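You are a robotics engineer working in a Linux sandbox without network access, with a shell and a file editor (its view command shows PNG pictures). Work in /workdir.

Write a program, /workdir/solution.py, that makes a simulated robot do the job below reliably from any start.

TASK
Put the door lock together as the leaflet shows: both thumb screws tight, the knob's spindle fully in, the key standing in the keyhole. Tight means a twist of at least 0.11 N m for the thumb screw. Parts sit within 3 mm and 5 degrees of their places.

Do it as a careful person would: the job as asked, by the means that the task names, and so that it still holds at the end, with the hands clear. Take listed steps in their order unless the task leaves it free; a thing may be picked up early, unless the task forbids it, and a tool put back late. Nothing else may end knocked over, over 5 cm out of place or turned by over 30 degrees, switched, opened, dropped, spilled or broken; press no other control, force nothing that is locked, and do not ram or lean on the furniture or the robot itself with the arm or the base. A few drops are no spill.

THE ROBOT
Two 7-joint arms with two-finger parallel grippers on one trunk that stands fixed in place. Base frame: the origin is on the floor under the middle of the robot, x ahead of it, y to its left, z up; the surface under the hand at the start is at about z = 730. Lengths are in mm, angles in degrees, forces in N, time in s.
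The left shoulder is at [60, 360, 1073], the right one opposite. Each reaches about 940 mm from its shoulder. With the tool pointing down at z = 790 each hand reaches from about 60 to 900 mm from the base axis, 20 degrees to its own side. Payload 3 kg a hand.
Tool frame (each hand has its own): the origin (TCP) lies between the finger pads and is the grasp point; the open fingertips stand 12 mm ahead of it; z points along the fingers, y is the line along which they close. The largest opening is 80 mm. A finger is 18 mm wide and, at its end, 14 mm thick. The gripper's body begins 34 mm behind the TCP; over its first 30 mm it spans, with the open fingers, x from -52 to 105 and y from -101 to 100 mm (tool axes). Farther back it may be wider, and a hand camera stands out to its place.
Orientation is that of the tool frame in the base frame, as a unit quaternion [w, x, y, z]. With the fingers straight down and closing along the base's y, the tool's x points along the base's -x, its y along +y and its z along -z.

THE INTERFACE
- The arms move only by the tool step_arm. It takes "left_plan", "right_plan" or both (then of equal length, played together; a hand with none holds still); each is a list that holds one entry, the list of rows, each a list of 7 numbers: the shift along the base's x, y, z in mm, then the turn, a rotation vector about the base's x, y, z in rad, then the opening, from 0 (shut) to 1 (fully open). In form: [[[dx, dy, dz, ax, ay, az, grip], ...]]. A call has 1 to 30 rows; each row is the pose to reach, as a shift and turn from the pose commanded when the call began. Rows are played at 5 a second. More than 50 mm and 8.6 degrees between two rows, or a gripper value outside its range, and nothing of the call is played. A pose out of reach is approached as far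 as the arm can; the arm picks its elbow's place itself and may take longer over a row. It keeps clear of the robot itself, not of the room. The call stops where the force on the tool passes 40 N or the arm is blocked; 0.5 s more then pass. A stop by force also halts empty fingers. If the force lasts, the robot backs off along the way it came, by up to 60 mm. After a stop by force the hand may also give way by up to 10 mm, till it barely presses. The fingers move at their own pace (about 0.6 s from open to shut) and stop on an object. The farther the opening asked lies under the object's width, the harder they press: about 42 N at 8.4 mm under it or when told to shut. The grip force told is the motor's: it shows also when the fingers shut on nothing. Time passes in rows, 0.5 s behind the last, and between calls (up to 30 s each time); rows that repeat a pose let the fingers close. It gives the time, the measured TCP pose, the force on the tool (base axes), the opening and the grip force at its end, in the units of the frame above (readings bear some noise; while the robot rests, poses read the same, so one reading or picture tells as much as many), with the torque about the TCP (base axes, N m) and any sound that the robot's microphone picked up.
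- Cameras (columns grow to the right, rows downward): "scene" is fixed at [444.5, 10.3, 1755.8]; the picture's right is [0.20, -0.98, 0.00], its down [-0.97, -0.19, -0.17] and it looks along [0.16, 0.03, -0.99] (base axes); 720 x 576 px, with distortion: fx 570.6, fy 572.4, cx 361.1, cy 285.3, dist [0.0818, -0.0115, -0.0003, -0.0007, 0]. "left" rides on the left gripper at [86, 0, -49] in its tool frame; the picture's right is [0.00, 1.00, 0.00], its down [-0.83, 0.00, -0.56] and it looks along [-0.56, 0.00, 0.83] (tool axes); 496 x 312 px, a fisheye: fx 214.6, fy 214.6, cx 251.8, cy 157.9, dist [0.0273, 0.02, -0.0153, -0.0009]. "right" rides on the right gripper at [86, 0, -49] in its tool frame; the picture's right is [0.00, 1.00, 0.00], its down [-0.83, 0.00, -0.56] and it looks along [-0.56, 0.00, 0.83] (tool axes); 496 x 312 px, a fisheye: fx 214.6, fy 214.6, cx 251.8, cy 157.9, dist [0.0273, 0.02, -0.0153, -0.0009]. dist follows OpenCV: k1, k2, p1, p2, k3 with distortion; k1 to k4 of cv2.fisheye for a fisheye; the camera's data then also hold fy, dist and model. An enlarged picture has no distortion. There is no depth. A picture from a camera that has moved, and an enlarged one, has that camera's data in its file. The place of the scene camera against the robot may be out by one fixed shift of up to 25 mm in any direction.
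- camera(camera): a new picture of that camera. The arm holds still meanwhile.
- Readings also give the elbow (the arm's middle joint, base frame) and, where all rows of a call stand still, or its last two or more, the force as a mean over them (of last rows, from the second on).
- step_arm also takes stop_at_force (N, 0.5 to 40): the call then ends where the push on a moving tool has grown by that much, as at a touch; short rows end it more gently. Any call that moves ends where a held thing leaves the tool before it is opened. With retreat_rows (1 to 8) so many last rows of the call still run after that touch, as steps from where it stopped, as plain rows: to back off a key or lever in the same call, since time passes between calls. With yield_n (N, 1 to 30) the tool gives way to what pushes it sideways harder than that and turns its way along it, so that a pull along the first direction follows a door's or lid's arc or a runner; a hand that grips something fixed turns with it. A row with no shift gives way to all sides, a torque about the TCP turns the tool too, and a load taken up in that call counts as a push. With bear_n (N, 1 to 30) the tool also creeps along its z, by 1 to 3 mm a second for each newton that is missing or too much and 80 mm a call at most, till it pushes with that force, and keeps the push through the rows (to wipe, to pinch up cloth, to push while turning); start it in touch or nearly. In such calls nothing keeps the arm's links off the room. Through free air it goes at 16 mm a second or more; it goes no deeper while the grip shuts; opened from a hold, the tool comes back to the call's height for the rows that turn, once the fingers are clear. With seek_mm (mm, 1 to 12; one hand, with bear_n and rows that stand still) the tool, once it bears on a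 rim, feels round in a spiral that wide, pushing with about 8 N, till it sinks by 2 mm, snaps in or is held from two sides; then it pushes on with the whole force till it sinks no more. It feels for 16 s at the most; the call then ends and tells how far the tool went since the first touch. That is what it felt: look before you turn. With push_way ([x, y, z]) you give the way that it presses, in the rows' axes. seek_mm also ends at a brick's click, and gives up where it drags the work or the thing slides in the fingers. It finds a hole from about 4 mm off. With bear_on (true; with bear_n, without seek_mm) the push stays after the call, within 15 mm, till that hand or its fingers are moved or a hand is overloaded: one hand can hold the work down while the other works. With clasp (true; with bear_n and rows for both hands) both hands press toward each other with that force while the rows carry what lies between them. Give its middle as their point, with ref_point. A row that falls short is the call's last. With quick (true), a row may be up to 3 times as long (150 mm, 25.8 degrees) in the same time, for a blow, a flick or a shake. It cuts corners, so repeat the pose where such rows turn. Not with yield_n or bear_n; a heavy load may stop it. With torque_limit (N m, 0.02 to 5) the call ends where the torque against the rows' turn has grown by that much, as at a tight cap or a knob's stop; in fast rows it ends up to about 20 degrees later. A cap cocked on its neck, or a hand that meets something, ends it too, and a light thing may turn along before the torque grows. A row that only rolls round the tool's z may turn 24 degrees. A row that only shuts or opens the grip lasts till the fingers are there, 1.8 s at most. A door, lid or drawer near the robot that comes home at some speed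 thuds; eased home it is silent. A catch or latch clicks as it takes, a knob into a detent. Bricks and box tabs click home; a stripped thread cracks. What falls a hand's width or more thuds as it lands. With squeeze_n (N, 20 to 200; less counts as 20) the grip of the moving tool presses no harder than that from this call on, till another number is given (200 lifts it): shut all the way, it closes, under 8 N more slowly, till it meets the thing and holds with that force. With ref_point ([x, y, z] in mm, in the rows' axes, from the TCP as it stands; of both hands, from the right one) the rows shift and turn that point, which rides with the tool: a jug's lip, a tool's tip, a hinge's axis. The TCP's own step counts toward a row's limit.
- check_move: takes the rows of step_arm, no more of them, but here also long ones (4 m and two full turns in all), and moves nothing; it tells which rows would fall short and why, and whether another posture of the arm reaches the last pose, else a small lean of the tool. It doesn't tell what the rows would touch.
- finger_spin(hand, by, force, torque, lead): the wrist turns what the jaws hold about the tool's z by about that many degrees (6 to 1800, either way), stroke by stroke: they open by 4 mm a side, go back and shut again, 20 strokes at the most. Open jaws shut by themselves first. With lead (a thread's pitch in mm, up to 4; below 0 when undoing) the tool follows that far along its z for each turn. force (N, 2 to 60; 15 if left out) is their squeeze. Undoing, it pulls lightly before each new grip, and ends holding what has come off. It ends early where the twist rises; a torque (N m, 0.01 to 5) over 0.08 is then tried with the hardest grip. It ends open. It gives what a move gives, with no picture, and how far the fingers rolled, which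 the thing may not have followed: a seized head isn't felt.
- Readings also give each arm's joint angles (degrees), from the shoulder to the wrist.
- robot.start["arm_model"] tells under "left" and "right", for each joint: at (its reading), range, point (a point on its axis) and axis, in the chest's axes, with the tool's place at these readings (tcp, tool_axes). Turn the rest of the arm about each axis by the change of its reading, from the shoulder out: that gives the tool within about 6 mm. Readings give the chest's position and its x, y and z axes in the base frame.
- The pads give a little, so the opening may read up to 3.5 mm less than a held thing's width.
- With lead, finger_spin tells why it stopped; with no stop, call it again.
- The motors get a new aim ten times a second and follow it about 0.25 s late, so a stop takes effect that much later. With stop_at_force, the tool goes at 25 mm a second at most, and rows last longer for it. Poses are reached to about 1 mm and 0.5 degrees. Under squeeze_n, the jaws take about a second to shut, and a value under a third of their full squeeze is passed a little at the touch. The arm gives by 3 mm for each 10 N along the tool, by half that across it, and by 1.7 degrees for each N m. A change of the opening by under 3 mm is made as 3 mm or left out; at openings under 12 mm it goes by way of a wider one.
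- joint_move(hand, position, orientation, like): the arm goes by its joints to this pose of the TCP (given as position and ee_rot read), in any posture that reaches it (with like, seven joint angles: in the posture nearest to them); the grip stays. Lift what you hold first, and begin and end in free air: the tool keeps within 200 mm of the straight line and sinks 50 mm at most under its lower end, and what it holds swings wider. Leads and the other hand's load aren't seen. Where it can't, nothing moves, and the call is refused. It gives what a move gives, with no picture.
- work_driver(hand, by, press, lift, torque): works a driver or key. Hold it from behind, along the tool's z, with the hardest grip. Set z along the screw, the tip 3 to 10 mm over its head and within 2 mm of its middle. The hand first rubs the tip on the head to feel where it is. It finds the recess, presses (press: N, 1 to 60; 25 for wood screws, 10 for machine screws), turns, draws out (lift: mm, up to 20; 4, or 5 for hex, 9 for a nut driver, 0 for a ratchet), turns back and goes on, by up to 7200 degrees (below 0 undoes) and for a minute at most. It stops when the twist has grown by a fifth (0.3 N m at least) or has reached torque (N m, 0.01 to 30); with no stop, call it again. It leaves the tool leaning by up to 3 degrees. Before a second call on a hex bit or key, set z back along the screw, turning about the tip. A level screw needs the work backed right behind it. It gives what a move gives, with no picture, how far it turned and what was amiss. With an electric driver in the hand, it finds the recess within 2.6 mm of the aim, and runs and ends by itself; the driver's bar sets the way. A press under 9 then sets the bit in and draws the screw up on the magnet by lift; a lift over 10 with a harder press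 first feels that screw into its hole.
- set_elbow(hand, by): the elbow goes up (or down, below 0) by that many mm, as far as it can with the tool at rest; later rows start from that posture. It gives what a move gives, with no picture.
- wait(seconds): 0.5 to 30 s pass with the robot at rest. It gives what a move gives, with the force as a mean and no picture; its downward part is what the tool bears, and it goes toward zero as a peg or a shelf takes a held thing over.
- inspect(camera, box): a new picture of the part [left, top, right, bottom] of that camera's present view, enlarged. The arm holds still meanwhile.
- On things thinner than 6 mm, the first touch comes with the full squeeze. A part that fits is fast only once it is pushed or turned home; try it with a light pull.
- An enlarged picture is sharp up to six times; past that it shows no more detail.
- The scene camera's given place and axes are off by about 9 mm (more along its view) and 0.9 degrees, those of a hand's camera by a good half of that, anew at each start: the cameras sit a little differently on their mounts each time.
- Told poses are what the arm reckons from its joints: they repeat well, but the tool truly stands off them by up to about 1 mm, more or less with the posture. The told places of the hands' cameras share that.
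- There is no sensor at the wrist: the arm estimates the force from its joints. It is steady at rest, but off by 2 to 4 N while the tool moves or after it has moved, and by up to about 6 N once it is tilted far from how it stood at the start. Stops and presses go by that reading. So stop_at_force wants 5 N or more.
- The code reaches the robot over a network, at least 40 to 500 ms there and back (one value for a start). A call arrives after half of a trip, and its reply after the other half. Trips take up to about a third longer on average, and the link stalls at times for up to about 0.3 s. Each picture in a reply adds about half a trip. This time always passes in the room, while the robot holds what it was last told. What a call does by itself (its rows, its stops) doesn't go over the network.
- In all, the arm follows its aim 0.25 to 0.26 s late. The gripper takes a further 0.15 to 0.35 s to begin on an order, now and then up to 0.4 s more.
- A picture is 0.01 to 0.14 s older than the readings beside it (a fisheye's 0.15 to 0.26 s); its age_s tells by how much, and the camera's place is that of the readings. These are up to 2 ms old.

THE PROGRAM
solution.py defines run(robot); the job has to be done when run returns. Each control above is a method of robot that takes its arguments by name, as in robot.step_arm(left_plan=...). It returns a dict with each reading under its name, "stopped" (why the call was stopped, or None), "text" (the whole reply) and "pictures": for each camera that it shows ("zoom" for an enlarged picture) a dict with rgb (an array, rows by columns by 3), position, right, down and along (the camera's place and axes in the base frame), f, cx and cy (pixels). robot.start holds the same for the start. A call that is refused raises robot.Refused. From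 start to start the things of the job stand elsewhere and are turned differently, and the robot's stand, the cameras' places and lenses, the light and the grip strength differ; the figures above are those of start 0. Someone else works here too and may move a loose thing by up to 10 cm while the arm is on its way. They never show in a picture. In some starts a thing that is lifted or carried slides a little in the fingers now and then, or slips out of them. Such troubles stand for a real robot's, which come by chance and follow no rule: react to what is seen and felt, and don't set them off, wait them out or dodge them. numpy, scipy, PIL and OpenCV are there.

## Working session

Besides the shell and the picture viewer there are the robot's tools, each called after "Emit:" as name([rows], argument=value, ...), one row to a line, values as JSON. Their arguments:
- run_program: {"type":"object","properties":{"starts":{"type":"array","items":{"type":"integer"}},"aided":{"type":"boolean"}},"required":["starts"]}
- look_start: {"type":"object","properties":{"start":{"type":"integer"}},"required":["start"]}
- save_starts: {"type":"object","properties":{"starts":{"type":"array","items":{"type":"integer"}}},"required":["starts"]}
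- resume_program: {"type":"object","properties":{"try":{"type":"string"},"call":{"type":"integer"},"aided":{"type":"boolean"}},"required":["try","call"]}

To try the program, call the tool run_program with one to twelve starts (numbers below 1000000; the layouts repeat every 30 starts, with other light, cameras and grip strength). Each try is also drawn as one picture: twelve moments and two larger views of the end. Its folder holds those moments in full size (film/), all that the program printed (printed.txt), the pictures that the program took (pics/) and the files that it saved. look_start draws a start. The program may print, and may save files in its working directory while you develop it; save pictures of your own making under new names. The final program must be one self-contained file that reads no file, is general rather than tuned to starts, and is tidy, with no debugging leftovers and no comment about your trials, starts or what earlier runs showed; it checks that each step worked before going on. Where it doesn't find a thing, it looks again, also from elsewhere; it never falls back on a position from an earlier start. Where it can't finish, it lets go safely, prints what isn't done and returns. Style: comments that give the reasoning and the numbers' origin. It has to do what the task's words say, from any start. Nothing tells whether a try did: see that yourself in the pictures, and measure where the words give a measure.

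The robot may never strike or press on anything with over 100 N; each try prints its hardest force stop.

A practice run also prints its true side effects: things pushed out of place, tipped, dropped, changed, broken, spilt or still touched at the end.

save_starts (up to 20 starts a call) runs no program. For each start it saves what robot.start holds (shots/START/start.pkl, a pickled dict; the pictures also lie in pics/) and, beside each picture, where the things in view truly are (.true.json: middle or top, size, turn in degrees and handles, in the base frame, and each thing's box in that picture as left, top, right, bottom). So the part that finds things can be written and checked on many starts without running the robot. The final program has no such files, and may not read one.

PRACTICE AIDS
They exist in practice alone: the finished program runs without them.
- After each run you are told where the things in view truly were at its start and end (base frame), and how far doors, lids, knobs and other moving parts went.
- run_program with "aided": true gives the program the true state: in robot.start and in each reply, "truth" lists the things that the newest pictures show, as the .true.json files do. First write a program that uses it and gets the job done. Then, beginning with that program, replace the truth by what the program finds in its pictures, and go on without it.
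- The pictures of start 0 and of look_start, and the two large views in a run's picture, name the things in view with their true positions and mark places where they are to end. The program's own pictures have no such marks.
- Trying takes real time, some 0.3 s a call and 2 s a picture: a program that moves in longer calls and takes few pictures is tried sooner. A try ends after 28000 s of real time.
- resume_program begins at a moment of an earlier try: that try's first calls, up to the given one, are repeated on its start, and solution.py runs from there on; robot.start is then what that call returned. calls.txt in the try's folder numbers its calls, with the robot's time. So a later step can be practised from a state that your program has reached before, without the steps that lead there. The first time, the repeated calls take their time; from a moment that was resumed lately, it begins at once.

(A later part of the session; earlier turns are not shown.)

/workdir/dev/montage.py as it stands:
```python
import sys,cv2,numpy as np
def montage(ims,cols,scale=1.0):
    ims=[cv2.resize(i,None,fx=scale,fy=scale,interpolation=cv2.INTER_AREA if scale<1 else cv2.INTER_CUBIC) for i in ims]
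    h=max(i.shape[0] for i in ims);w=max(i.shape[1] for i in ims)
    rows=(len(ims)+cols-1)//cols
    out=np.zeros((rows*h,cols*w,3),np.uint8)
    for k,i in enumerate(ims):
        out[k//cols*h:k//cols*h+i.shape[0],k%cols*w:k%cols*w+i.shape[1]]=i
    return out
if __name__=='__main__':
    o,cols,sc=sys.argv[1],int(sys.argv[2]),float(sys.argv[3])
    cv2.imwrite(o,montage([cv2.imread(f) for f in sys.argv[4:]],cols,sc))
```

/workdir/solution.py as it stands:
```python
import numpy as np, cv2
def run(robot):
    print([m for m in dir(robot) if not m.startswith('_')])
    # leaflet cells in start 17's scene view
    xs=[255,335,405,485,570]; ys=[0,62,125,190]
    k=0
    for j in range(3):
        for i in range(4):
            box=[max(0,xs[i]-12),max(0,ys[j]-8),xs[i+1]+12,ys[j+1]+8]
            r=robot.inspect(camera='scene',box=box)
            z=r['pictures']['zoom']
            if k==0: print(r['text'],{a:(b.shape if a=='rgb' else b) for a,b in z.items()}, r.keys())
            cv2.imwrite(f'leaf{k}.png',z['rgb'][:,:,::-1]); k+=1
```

View /workdir/out/l0.png

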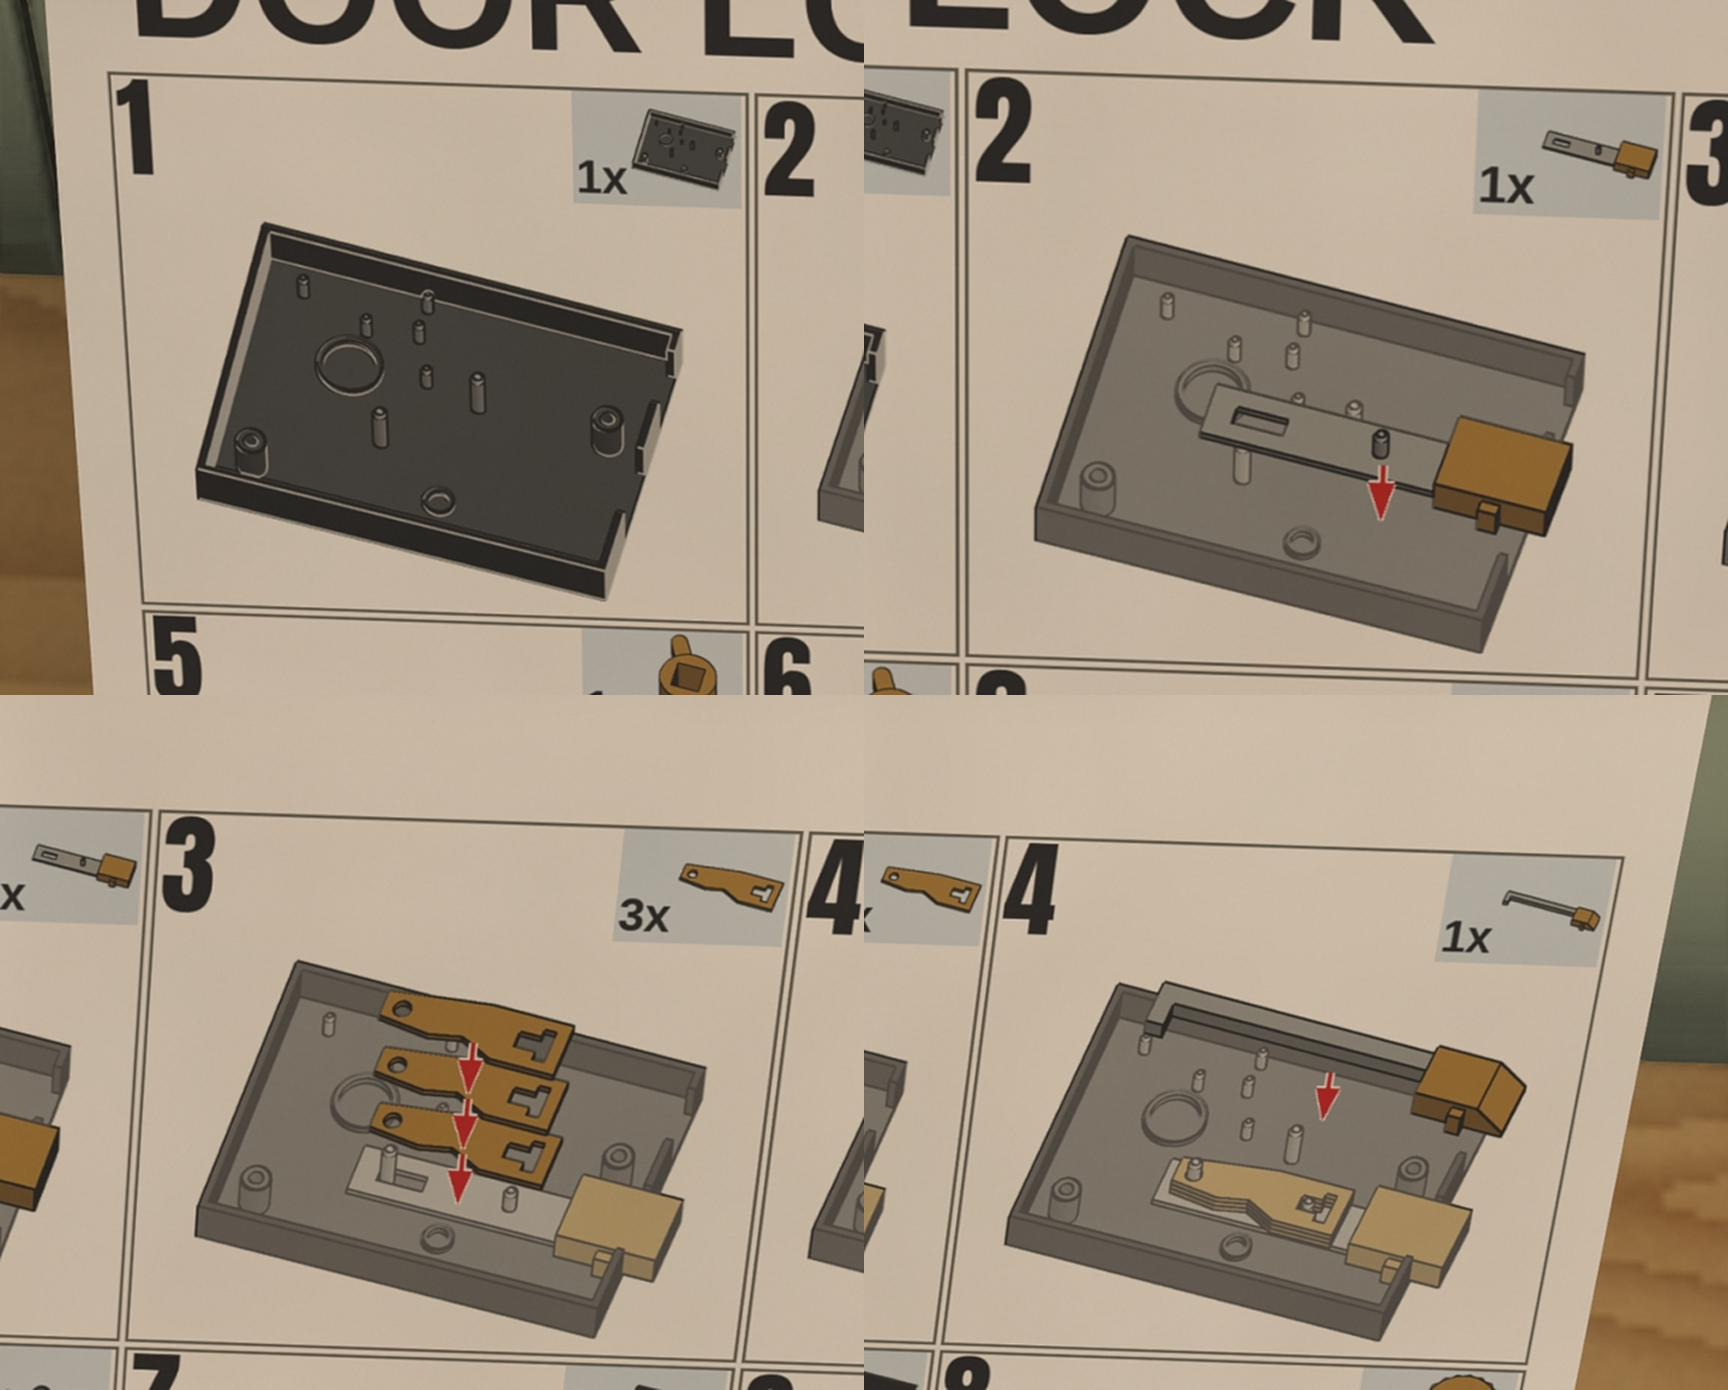

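View /workdir/out/l1.png

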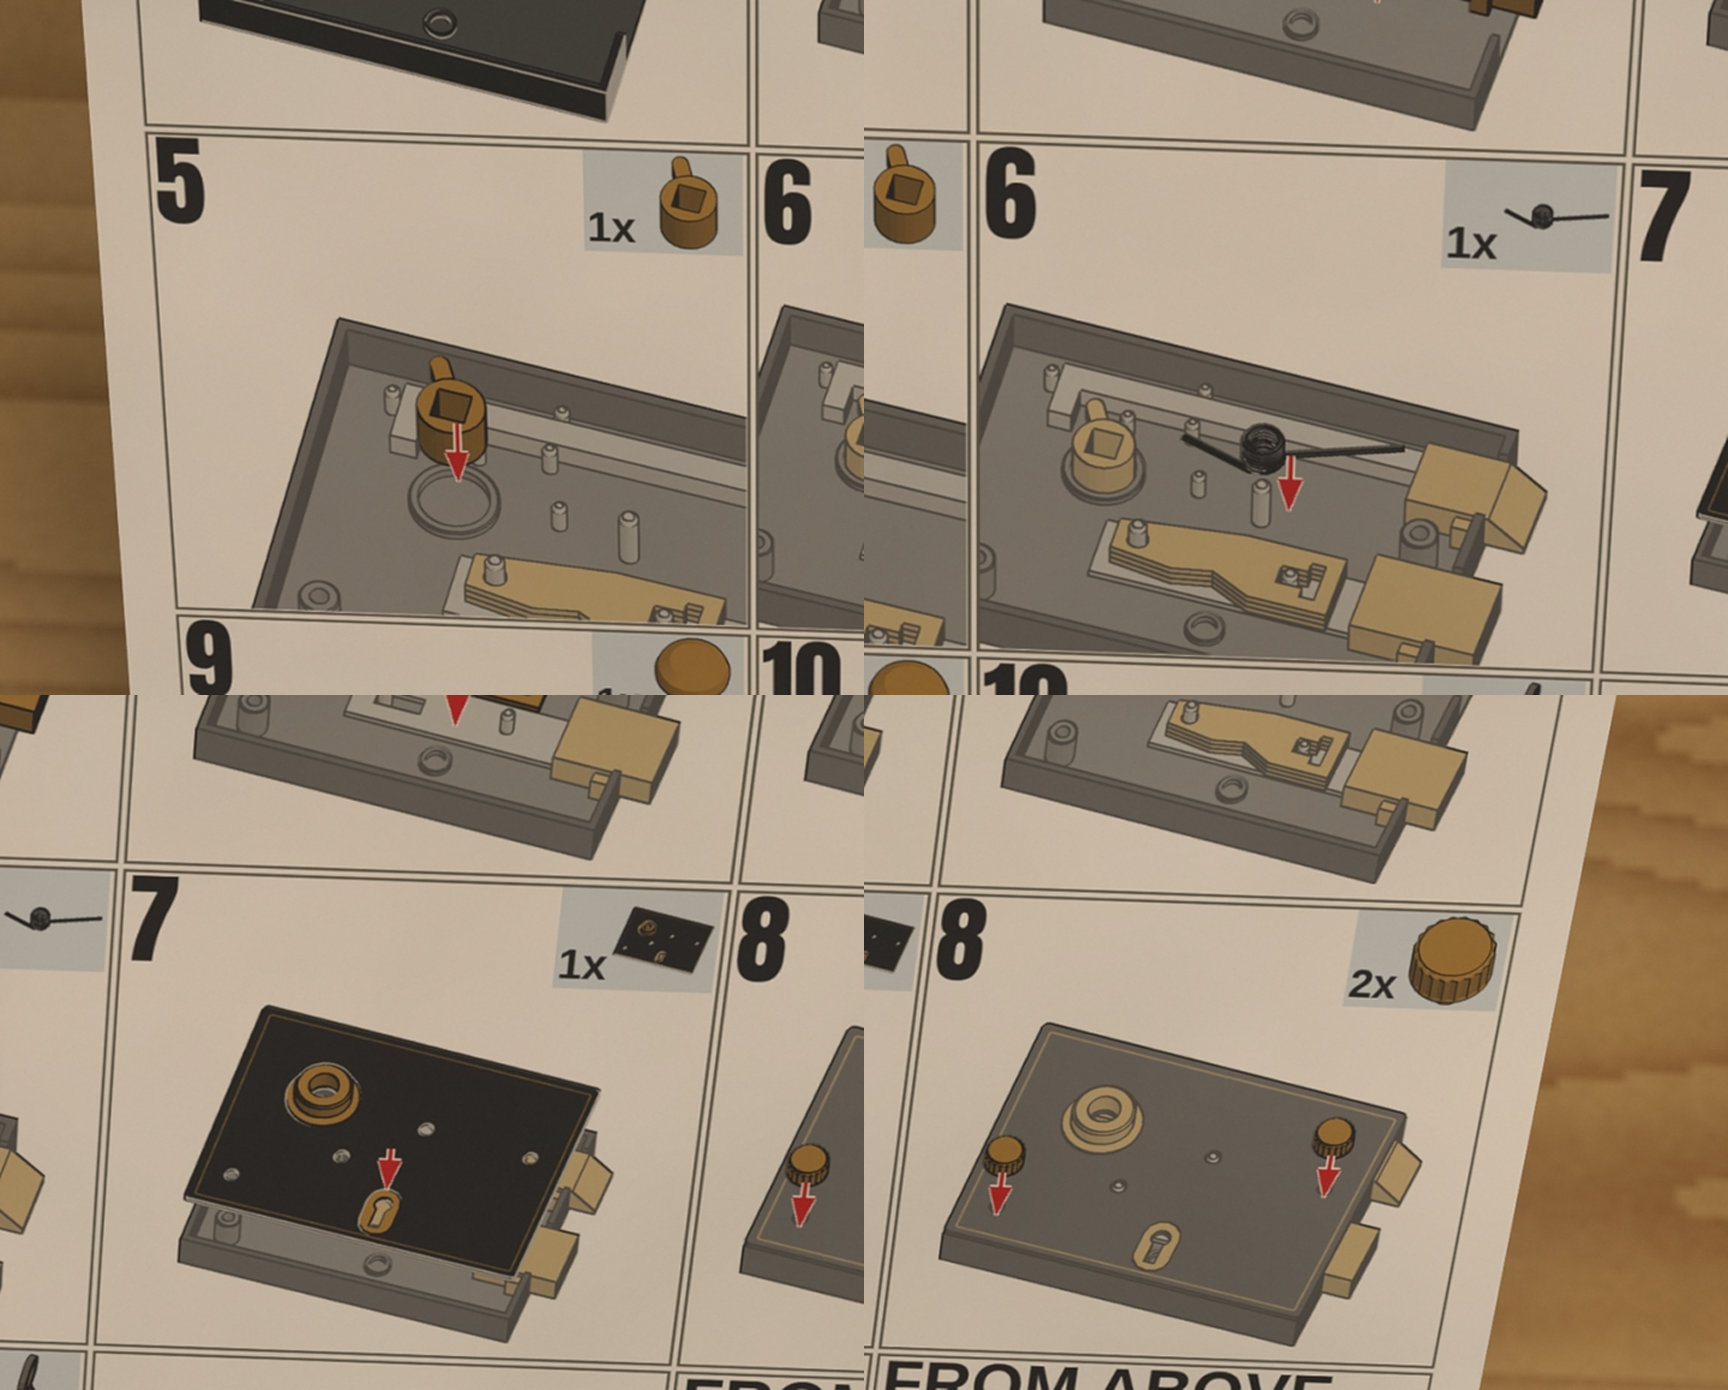

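View /workdir/out/l2.png

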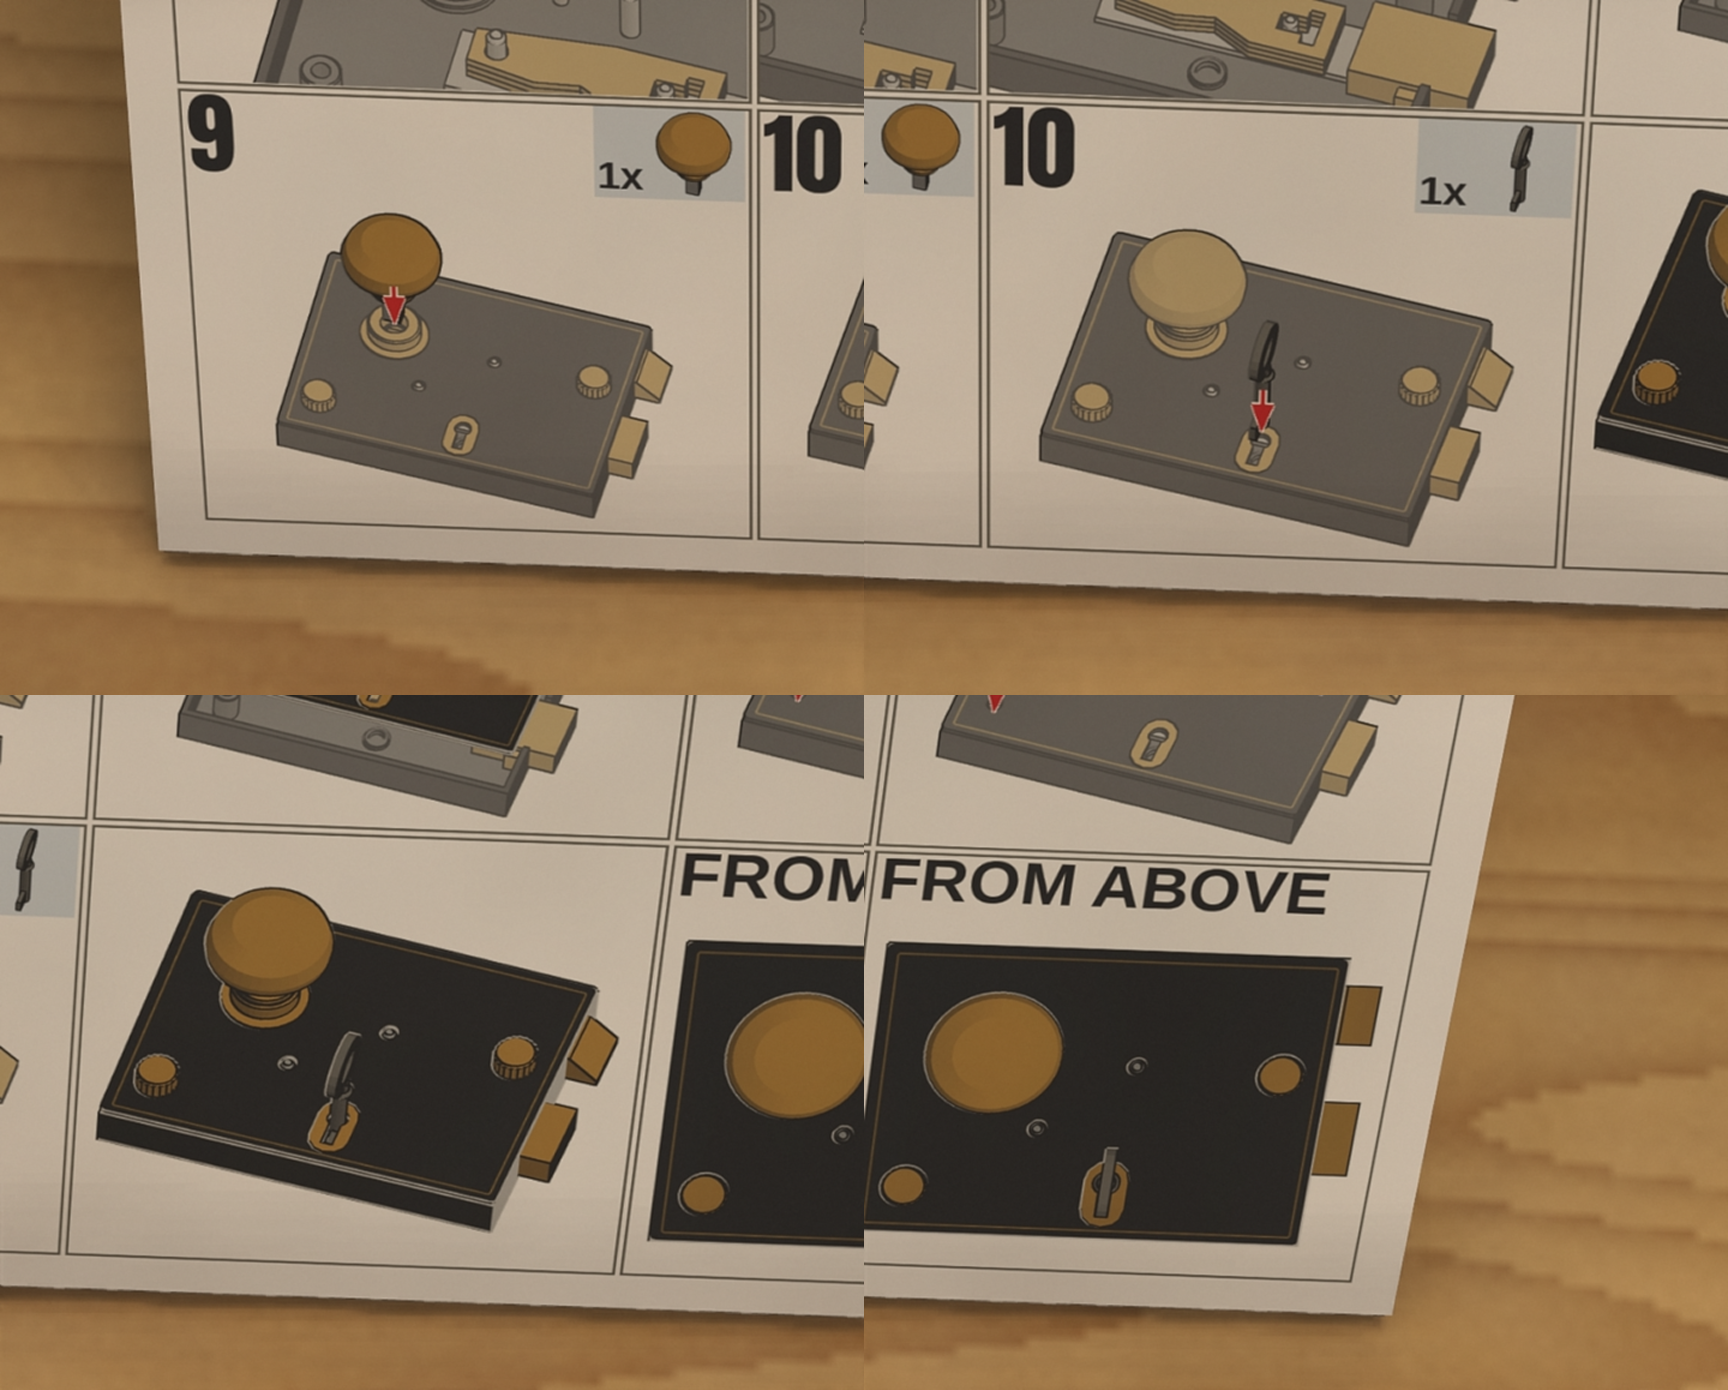

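```bash
cd /workdir
cat > dev/base.py <<'E'
import numpy as np, cv2, time, pickle, os
from scipy.spatial.transform import Rotation as Rot
def quat_R(q): return Rot.from_quat([q[1],q[2],q[3],q[0]]).as_matrix()
def R_quat(R):
    q=Rot.from_matrix(R).as_quat(); return [q[3],q[0],q[1],q[2]]
def Rz(d): return Rot.from_euler('z',d,degrees=True).as_matrix()
def Ry(d): return Rot.from_euler('y',d,degrees=True).as_matrix()
def Rx(d): return Rot.from_euler('x',d,degrees=True).as_matrix()
DOWN=np.diag([-1.,1,-1])
CAM=np.array([86.,0,-49])
class Bot:
    def __init__(s,robot):
        s.r=robot; s.last=dict(robot.start); s.grip={'left':1.,'right':1.}; s.n=0
    def call(s,name,**kw):
        t=time.time(); r=getattr(s.r,name)(**kw)
        s.last.update({k:v for k,v in r.items()})
        return r
    def pose(s,h): return np.array(s.last[h+'_position'],float),quat_R(s.last[h+'_ee_rot'])
    def move(s,h,p,R,grip=None,step=45,dstep=8,hold=1,**kw):
        p0,R0=s.pose(h)
        if grip is not None: s.grip[h]=grip
        d=np.array(p,float)-p0; rv=Rot.from_matrix(R@R0.T).as_rotvec()
        n=max(1,int(np.ceil(max(np.linalg.norm(d)/step,np.degrees(np.linalg.norm(rv))/dstep))))
        rows=[[*(d*k/n),*(rv*k/n),s.grip[h]] for k in range(1,n+1)]
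        rows+= [rows[-1]]*hold
        rows=[[float(x) for x in r] for r in rows]
        return s.call('step_arm',**{h+'_plan':[rows[:30]]},**kw)
E
cat > dev/e1.py <<'E'
def run(robot):
    b=Bot(robot)
    print(os.getcwd(), os.listdir('.'), os.path.exists('/workdir/dev'), os.cpu_count())
    t=time.time()
    r=b.move('left',[700,135,850],DOWN)
    print(time.time()-t, r['text'], r['pictures'].keys())
    t=time.time()
    r=b.move('left',[700,135,850],DOWN)
    print(time.time()-t, r['text'], r['pictures'].keys())
    t=time.time()
    r=robot.camera(camera='left')
    print(time.time()-t, r['text'], {a:(v.shape if a=='rgb' else v) for a,v in r['pictures']['left'].items()})
    for box in ([150,60,350,260],[0,0,496,312],[210,230,290,310],[0,0,150,100],[200,0,300,312]):
        t=time.time()
        try:
            r=robot.inspect(camera='left',box=box)
            print(time.time()-t, box, r['text'], {a:(v.shape if a=='rgb' else v) for a,v in r['pictures']['zoom'].items()})
        except robot.Refused as e: print(e)
    r=robot.check_move(left_plan=[[[100,-400,-100,0,0,0,1],[100,-400,-100,0,0,2.5,1],[100,-400,-100,0,0,-2.5,1],[300,-600,-100,0,0,0,1]]])
    print(r)
    r=robot.wait(seconds=0.5); print(r)
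E
cat > dev/mk.sh <<'E'
#!/bin/bash
cd /workdir; cat "$@" > solution.py; python3 -c "import ast;ast.parse(open('solution.py').read())"
E
chmod +x dev/mk.sh; dev/mk.sh dev/base.py dev/e1.py
```

```text
(no output)
```

Emit:
run_program(starts=[0])

```text
start 0: the program ran to its end; ended at 6 s after 10 calls; force stops 0; side effects: none; picture: runs/005_start0/film.png
truly, at the start (base frame, mm): lock case middle [726.0, 135.0, 742.0], turned -68.0 degrees; dead bolt middle [623.0, 333.0, 737.0], turned -72.0 degrees; latch bolt middle [714.0, 416.0, 737.0], turned 72.0 degrees; square-holed follower middle [616.0, 204.0, 739.0], turned 152.0 degrees; latch spring middle [756.0, -12.0, 737.0], turned 150.0 degrees; lock lever middle [829.0, 402.0, 751.0], turned -4.0 degrees; lock lever middle [825.0, 347.0, 751.0], turned -4.0 degrees; lock lever middle [822.0, 293.0, 751.0], turned -4.0 degrees; lock cover middle [792.0, -136.0, 755.0], turned 177.0 degrees; door knob middle [570.0, -193.0, 767.0], turned -126.0 degrees; iron key middle [649.0, -187.0, 774.0], turned -90.0 degrees; thumb screw middle [648.0, -97.0, 767.0], turned -90.0 degrees; thumb screw middle [648.0, -142.0, 767.0], turned -90.0 degrees; screw holder middle [649.0, -172.0, 748.0], turned -90.0 degrees; cover holder middle [775.0, -149.0, 739.0], turned -78.0 degrees; lever holder middle [829.0, 347.0, 740.0], turned -94.0 degrees
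truly, at the end (base frame, mm): lock case middle [726.0, 135.0, 742.0], turned -68.0 degrees; dead bolt middle [623.0, 333.0, 737.0], turned -72.0 degrees; latch bolt middle [714.0, 416.0, 737.0], turned 72.0 degrees; square-holed follower middle [616.0, 204.0, 739.0], turned 152.0 degrees; latch spring middle [756.0, -12.0, 737.0], turned 150.0 degrees; lock lever middle [829.0, 402.0, 751.0], turned -4.0 degrees; lock lever middle [825.0, 347.0, 751.0], turned -4.0 degrees; lock lever middle [822.0, 293.0, 751.0], turned -4.0 degrees; lock cover middle [792.0, -136.0, 755.0], turned 177.0 degrees; door knob middle [570.0, -193.0, 767.0], turned -126.0 degrees; iron key middle [649.0, -187.0, 774.0], turned -90.0 degrees; thumb screw middle [648.0, -97.0, 767.0], turned -90.0 degrees; thumb screw middle [648.0, -142.0, 767.0], turned -90.0 degrees; lever holder middle [829.0, 347.0, 740.0], turned -94.0 degrees; screw holder middle [649.0, -172.0, 748.0], turned -90.0 degrees; lock leaflet middle [999.0, 63.0, 863.0], turned -88.0 degrees
-0.0012,  0.5627]), 'along': array([ 5.627e-01,  4.000e-04, -8.266e-01]), 'f': 268.4, 'cx': 575.6, 'cy': 575.6, 'age_s': 0.231, 'rgb': (496, 496, 3)}
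0.5388875007629395 [200, 0, 300, 312] 1.30 times; it has an f, cx and cy of its own {'position': array([615.5, 135.2, 899.2]), 'right': array([7.0e-04, 1.0e+00, 1.1e-03]), 'down': array([ 0.8266, -0.0012,  0.5627]), 'along': array([ 5.627e-01,  4.000e-04, -8.266e-01]), 'f': 279.6, 'cx': 250.8, 'cy': 252.1, 'age_s': 0.231, 'rgb': (496, 496, 3)}
{'stopped': None, 'text': 'left hand would fall short: row 1, 2, 3, 4 (row 1: the arm is stretched; short by 224.0 mm and 0.0 degrees; no clear posture reaches the last pose from here)', 'left hand would fall short': 'row 1, 2, 3, 4 (row 1: the arm is stretched; short by 224.0 mm and 0.0 degrees; no clear posture reaches the last pose from here)', 'pictures': {}}
{'stopped': None, 'text': 't: 5.9\nleft_position: [700.6, 135.2, 850.3]\nleft_ee_rot: [0.0, 0.001, 1.0, 0.0]\nleft_contact_force: [-0.1, 1.7, 1.4]\nleft_mean force: [-0.14, 1.63, 1.4]\nleft_torque: [-0.29, 0.05, -0.15]\nleft_grip_width: 79.9\nleft_gripper_force: 0.0\nleft_joint angles: [15.1, 38.4, 4.8, 96.6, -4.2, 45.2, 21.8]\nleft_elbow: [309.9, 285.0, 1270.0]\nright_position: [563.3, -171.2, 1010.2]\nright_ee_rot: [0.0, 0.0, 1.0, 0.0]\nright_contact_force: [0.3, 0.0, 0.2]\nright_mean force: [0.27, 0.0, 0.14]\nright_torque: [0.0, 0.05, 0.07]\nright_grip_width: 79.9\nright_gripper_force: 0.0\nright_joint angles: [15.8, 2.2, 4.8, 125.3, -0.2, 52.5, 20.7]\nright_elbow: [149.0, -328.0, 1385.9]\nchest position: [0.1, 0.0, 1073.0]\nchest axes: [[1.0, 0.0, 0.0], [0.0, 1.0, 0.0], [0.0, 0.0, 1.0]]', 't': 5.9, 'left_position': [700.6, 135.2, 850.3], 'left_ee_rot': [0.0, 0.001, 1.0, 0.0], 'left_contact_force': [-0.1, 1.7, 1.4], 'left_mean force': [-0.14, 1.63, 1.4], 'left_torque': [-0.29, 0.05, -0.15], 'left_grip_width': 79.9, 'left_gripper_force': 0.0, 'left_joint angles': [15.1,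 38.4, 4.8, 96.6, -4.2, 45.2, 21.8], 'left_elbow': [309.9, 285.0, 1270.0], 'right_position': [563.3, -171.2, 1010.2], 'right_ee_rot': [0.0, 0.0, 1.0, 0.0], 'right_contact_force': [0.3, 0.0, 0.2], 'right_mean force': [0.27, 0.0, 0.14], 'right_torque': [0.0, 0.05, 0.07], 'right_grip_width': 79.9, 'right_gripper_force': 0.0, 'right_joint angles': [15.8, 2.2, 4.8, 125.3, -0.2, 52.5, 20.7], 'right_elbow': [149.0, -328.0, 1385.9], 'chest position': [0.1, 0.0, 1073.0], 'chest axes': [[1.0, 0.0, 0.0], [0.0, 1.0, 0.0], [0.0, 0.0, 1.0]], 'pictures': {}}
```

```bash
cd /workdir; grep -v -E "^(right_|chest|left_(torque|grip|elbow))" runs/005_start0/printed.txt | cut -c1-420 | head -32; ls runs/005_start0/pics; cat runs/005_start0/calls.txt; python3 dev/montage.py out/a.png 3 1 $(ls runs/005_start0/pics/00[1-9]*.png | tail -6)
```

```text
/workdir/runs/005_start0 ['.link', 'solution.py', 'printed.txt', 'pics'] True 2
1.2649545669555664 t: 2.4
left_position: [699.3, 134.9, 850.3]
left_ee_rot: [0.0, 0.001, 1.0, 0.0]
left_contact_force: [0.1, 1.7, 1.7]
left_joint angles: [15.2, 38.3, 4.8, 96.8, -4.2, 45.1, 21.9]
left joints allow a turn about the tool's z of: [260.0, -120.0]
0.5532586574554443 t: 3.4
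left_position: [700.6, 135.2, 850.3]
left_ee_rot: [0.0, 0.0, 1.0, 0.0]
left_contact_force: [0.0, 1.6, 1.4]
left_joint angles: [15.1, 38.4, 4.8, 96.6, -4.2, 45.2, 21.8]
left joints allow a turn about the tool's z of: [260.0, -120.0]
0.663336992263794 taken {'position': array([615.5, 135.2, 899.2]), 'right': array([7.0e-04, 1.0e+00, 1.1e-03]), 'down': array([ 0.8266, -0.0011,  0.5627]), 'along': array([ 5.627e-01,  4.000e-04, -8.266e-01]), 'f': 214.6, 'cx': 251.8, 'cy': 157.9, 'fy': 214.6, 'dist': array([ 0.0273,  0.02  , -0.0153, -0.0009]), 'model': 'fisheye', 'age_s': 0.23, 'rgb': (312, 496, 3)}
0.5513589382171631 [150, 60, 350, 260] 2.14 times; it has an f, cx and cy of its own {'position': array([615.5, 135.2, 899.2]), 'right': array([7.0e-04, 1.0e+00, 1.1e-03]), 'down': array([ 0.8266, -0.0012,  0.5627]), 'along': array([ 5.626e-01,  4.000e-04, -8.266e-01]), 'f': 460.0, 'cx': 253.0, 'cy': 241.8, 'age_s': 0.209, 'rgb': (496, 496, 3)}
0.5237758159637451 [0, 0, 496, 312] 0.54 times; it has an f, cx and cy of its own {'position': array([615.5, 135.2, 899.2]), 'right': array([7.0e-04, 1.0e+00, 1.1e-03]), 'down': array([ 0.8266, -0.0011,  0.5626]), 'along': array([ 5.626e-01,  5.000e-04, -8.266e-01]), 'f': 115.6, 'cx': 247.8, 'cy': 247.8, 'age_s': 0.209, 'rgb': (496, 496, 3)}
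0.49468135833740234 [210, 230, 290, 310] 4.61 times; it has an f, cx and cy of its own {'position': array([615.5, 135.2, 899.2]), 'right': array([8.0e-04, 1.0e+00, 1.1e-03]), 'down': array([ 0.8266, -0.0012,  0.5627]), 'along': array([ 5.627e-01,  4.000e-04, -8.266e-01]), 'f': 989.3, 'cx': 258.1, 'cy': -344.6, 'age_s': 0.232, 'rgb': (496, 496, 3)}
0.5345385074615479 [0, 0, 150, 100] 1.25 times; it has an f, cx and cy of its own {'position': array([615.5, 135.2, 899.2]), 'right': array([7.0e-04, 1.0e+00, 1.1e-03]), 'down': array([ 0.8266, -0.0012,  0.5627]), 'along': array([ 5.627e-01,  4.000e-04, -8.266e-01]), 'f': 268.4, 'cx': 575.6, 'cy': 575.6, 'age_s': 0.231, 'rgb': (496, 496, 3)}
0.5388875007629395 [200, 0, 300, 312] 1.30 times; it has an f, cx and cy of its own {'position': array([615.5, 135.2, 899.2]), 'right': array([7.0e-04, 1.0e+00, 1.1e-03]), 'down': array([ 0.8266, -0.0012,  0.5627]), 'along': array([ 5.627e-01,  4.000e-04, -8.266e-01]), 'f': 279.6, 'cx': 250.8, 'cy': 252.1, 'age_s': 0.231, 'rgb': (496, 496, 3)}
{'stopped': None, 'text': 'left hand would fall short: row 1, 2, 3, 4 (row 1: the arm is stretched; short by 224.0 mm and 0.0 degrees; no clear posture reaches the last pose from here)', 'left hand would fall short': 'row 1, 2, 3, 4 (row 1: the arm is stretched; short by 224.0 mm and 0.0 degrees; no clear posture reaches the last pose from here)', 'pictures': {}}
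{'stopped': None, 'text': 't: 5.9\nleft_position: [700.6, 135.2, 850.3]\nleft_ee_rot: [0.0, 0.001, 1.0, 0.0]\nleft_contact_force: [-0.1, 1.7, 1.4]\nleft_mean force: [-0.14, 1.63, 1.4]\nleft_torque: [-0.29, 0.05, -0.15]\nleft_grip_width: 79.9\nleft_gripper_force: 0.0\nleft_joint angles: [15.1, 38.4, 4.8, 96.6, -4.2, 45.2, 21.8]\nleft_elbow: [309.9, 285.0, 1270.0]\nright_position: [563.3, -171.2, 1010.2]\nright_ee_rot:
000_left.json
000_left.png
000_right.json
000_right.png
000_scene.json
000_scene.png
003_left.json
003_left.png
004_zoom.json
004_zoom.png
005_zoom.json
005_zoom.png
006_zoom.json
006_zoom.png
007_zoom.json
007_zoom.png
008_zoom.json
008_zoom.png
1 2.4 s step_arm
2 3.4 s step_arm
3 3.5 s camera
4 3.7 s inspect
5 3.9 s inspect
6 4.1 s inspect
7 4.3 s inspect
8 4.5 s inspect
9 4.7 s check_move
10 5.9 s wait
```

View /workdir/out/a.png

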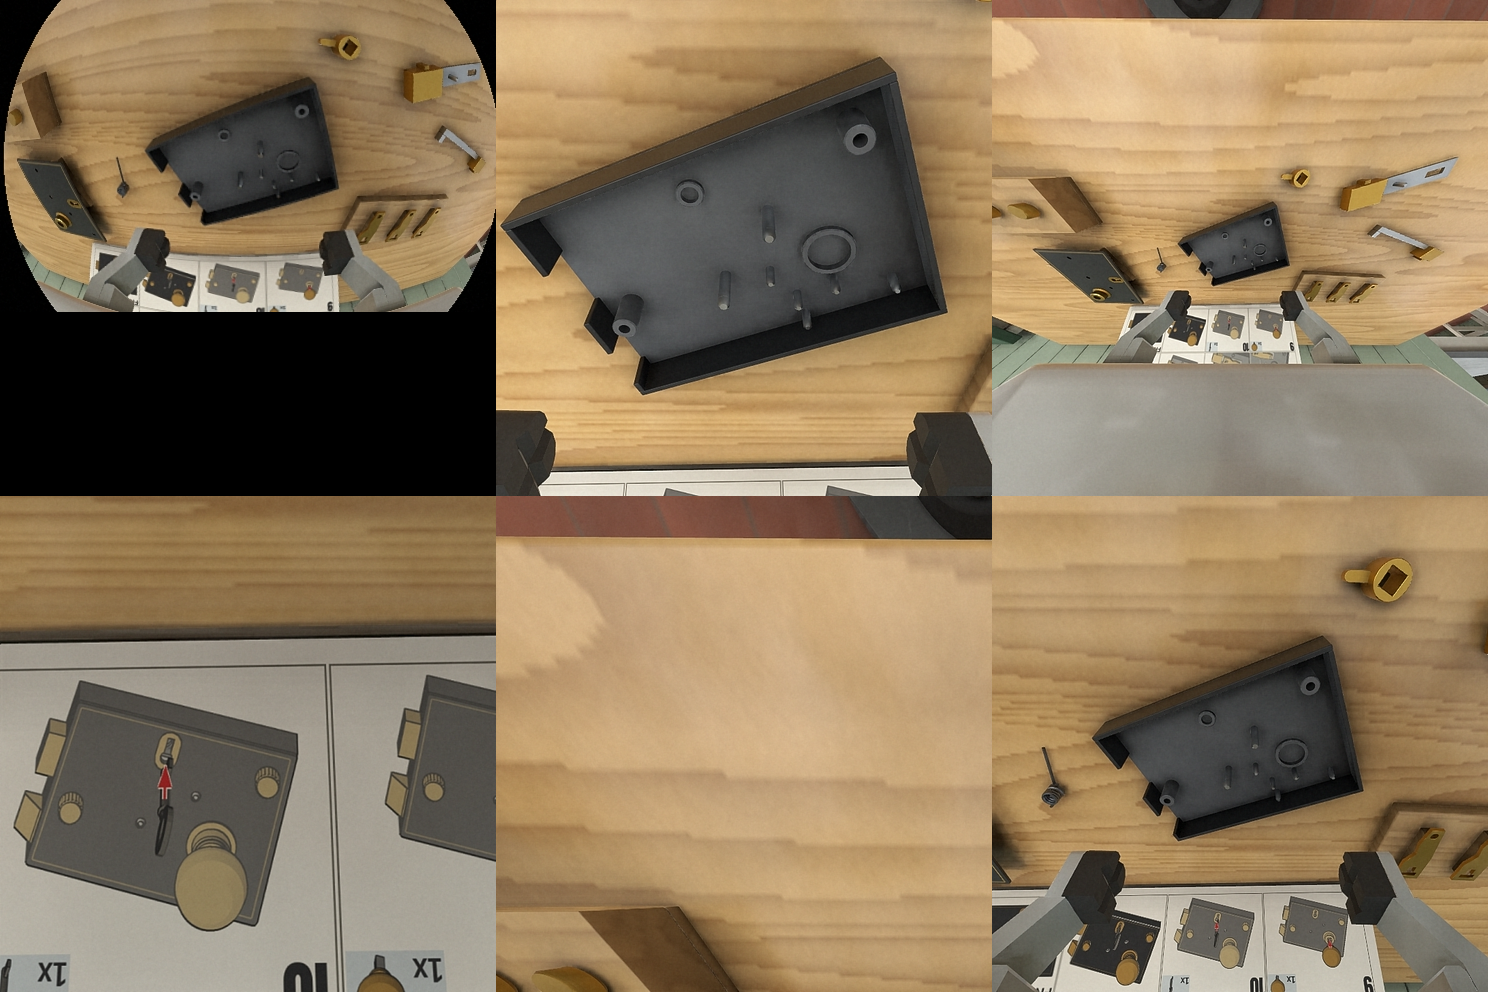

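```bash
cd /workdir; cat > dev/e2.py <<'E'
def run(robot):
    b=Bot(robot)
    def chk(h,p,R):
        p0,R0=b.pose(h)
        row=[*(np.array(p)-p0),*Rot.from_matrix(R@R0.T).as_rotvec(),1]
        return robot.check_move(**{h+'_plan':[[[float(x) for x in row]]]})['text']
    for az in (0,-25):
      u=np.array([np.cos(np.radians(az)),np.sin(np.radians(az)),0])
      for z in (740,800,880):
        for tilt in (0,15,30):
            lo,hi=650,1000
            while hi-lo>6:
                m=(lo+hi)/2
                t=chk('left',np.array([60,360,z])+m*u,Rz(az)@Ry(-tilt)@DOWN)
                if 'short' in t and 'would fall' in t: hi=m; bad=t
                else: lo=m; good=t
            print(az,z,tilt,round(lo),bad[:150] if tilt==0 and z==740 else '')
    print(good)
    for yaw in (-170,-135,-90,90,135,170):
        print(yaw,chk('left',[720,135,760],Rz(yaw)@DOWN))
    for yaw in (-170,-135,-90,90,135,170):
        print(yaw,chk('right',[720,-35,760],Rz(yaw)@DOWN))
    # look at the grippers with each other's camera
    b.move('left',[620,120,900],DOWN)
    b.move('right',[620,-330,950],DOWN)
    for k,R in enumerate([Rz(90)@Ry(-56)@DOWN]):
        b.move('right',[620,-130,940],R)
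        print(b.last['text'])
        for yaw in (0,45,90,135):
            for g in (1,0.2):
                b.move('left',[620,120,900],Rz(yaw)@DOWN,grip=g,hold=4)
                for box in ([100,10,400,310],[200,60,310,170]):
                    z=robot.inspect(camera='right',box=box)['pictures']['zoom']
E
dev/mk.sh dev/base.py dev/e2.py
```

```text
(no output)
```

Emit:
run_program(starts=[0])

```text
start 0: the program ran to its end; ended at 44 s after 147 calls; force stops 0; side effects: none; picture: runs/006_start0/film.png
truly, at the start (base frame, mm): lock case middle [726.0, 135.0, 742.0], turned -68.0 degrees; dead bolt middle [623.0, 333.0, 737.0], turned -72.0 degrees; latch bolt middle [714.0, 416.0, 737.0], turned 72.0 degrees; square-holed follower middle [616.0, 204.0, 739.0], turned 152.0 degrees; latch spring middle [756.0, -12.0, 737.0], turned 150.0 degrees; lock lever middle [829.0, 402.0, 751.0], turned -4.0 degrees; lock lever middle [825.0, 347.0, 751.0], turned -4.0 degrees; lock lever middle [822.0, 293.0, 751.0], turned -4.0 degrees; lock cover middle [792.0, -136.0, 755.0], turned 177.0 degrees; door knob middle [570.0, -193.0, 767.0], turned -126.0 degrees; iron key middle [649.0, -187.0, 774.0], turned -90.0 degrees; thumb screw middle [648.0, -97.0, 767.0], turned -90.0 degrees; thumb screw middle [648.0, -142.0, 767.0], turned -90.0 degrees; screw holder middle [649.0, -172.0, 748.0], turned -90.0 degrees; cover holder middle [775.0, -149.0, 739.0], turned -78.0 degrees; lever holder middle [829.0, 347.0, 740.0], turned -94.0 degrees
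truly, at the end (base frame, mm): lock case middle [726.0, 135.0, 742.0], turned -68.0 degrees; dead bolt middle [623.0, 333.0, 737.0], turned -72.0 degrees; latch bolt middle [714.0, 416.0, 737.0], turned 72.0 degrees; square-holed follower middle [616.0, 204.0, 739.0], turned 152.0 degrees; latch spring middle [756.0, -12.0, 737.0], turned 150.0 degrees; lock lever middle [829.0, 402.0, 751.0], turned -4.0 degrees; lock lever middle [825.0, 347.0, 751.0], turned -4.0 degrees; lock lever middle [822.0, 293.0, 751.0], turned -4.0 degrees; lock cover middle [792.0, -136.0, 755.0], turned 177.0 degrees; door knob middle [570.0, -193.0, 767.0], turned -126.0 degrees; iron key middle [649.0, -187.0, 774.0], turned -90.0 degrees; thumb screw middle [648.0, -97.0, 767.0], turned -90.0 degrees; thumb screw middle [648.0, -142.0, 767.0], turned -90.0 degrees; screw holder middle [649.0, -172.0, 748.0], turned -90.0 degrees; cover holder middle [775.0, -149.0, 739.0], turned -78.0 degrees; lever holder middle [829.0, 347.0, 740.0], turned -94.0 degrees
0 740 0 798 left hand would fall short: row 1 (row 1: the arm is stretched; short by 8.0 mm and 0.0 degrees; no clear posture reaches the last pose from here; it 
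0 740 15 841 
0 740 30 874 
0 800 0 803 
0 800 15 852 
0 800 30 885 
0 880 0 809 
0 880 15 858 
0 880 30 896 
-25 740 0 798 left hand would fall short: row 1 (row 1: the arm is stretched; short by 8.0 mm and 0.0 degrees; no clear posture reaches the last pose from here; it 
-25 740 15 841 
-25 740 30 874 
-25 800 0 803 
-25 800 15 852 
-25 800 30 885 
-25 880 0 809 
-25 880 15 858 
-25 880 30 896 
every row is in reach
-170 every row is in reach
-135 every row is in reach
-90 every row is in reach
90 every row is in reach
135 left hand would fall short: row 1 (row 1: joint 7 at its end (1 is at the shoulder); short by 4.0 mm and 1.0 degrees; another posture of the arm reaches the last pose)
170 left hand would fall short: row 1 (row 1: joint 7 at its end (1 is at the shoulder); short by 63.0 mm and 31.0 degrees; another posture of the arm reaches the last pose)
-170 right hand would fall short: row 1 (row 1: joint 7 at its end (1 is at the shoulder); short by 79.0 mm and 41.0 degrees; another posture of the arm reaches the last pose)
-135 right hand would fall short: row 1 (row 1: joint 7 at its end (1 is at the shoulder); short by 26.0 mm and 11.0 degrees; another posture of the arm reaches the last pose)
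-90 every row is in reach
90 every row is in reach
135 every row is in reach
170 every row is in reach
t: 24.1
left_position: [619.5, 121.1, 900.1]
left_ee_rot: [0.0, 0.001, 1.0, 0.0]
left_contact_force: [-0.9, 0.1, 1.5]
left_torque: [0.11, 0.09, 0.04]
left_grip_width: 79.9
left_gripper_force: 0.1
left_joint angles: [15.6, 23.1, 7.8, 114.2, -4.5, 43.0, 26.1]
left_elbow: [248.9, 296.0, 1332.2]
right_position: [620.5, -130.1, 940.8]
right_ee_rot: [0.332, -0.623, 0.626, 0.331]
right_contact_force: [-1.1, -0.7, -0.3]
right_torque: [-0.22, 0.1, -0.57]
right_grip_width: 79.9
right_gripper_force: 0.1
right_joint angles: [-10.4, 21.9, 22.7, 119.1, 66.3, 52.2, -128.5]
right_elbow: [251.0, -363.1, 1338.1]
right joints allow a turn about the tool's z of: [250.0, -80.0]
chest position: [-0.0, 0.0, 1073.0]
chest axes: [[1.0, 0.0, 0.0001], [0.0, 1.0, 0.0], [-0.0001, 0.0, 1.0]]
```

```bash
cd /workdir; python3 dev/montage.py out/a.png 4 0.9 $(ls runs/006_start0/pics/*zoom.png | awk 'NR==1||NR==3||NR==4||NR==5||NR==9||NR==10||NR==11||NR==15')
```

```text
(no output)
```

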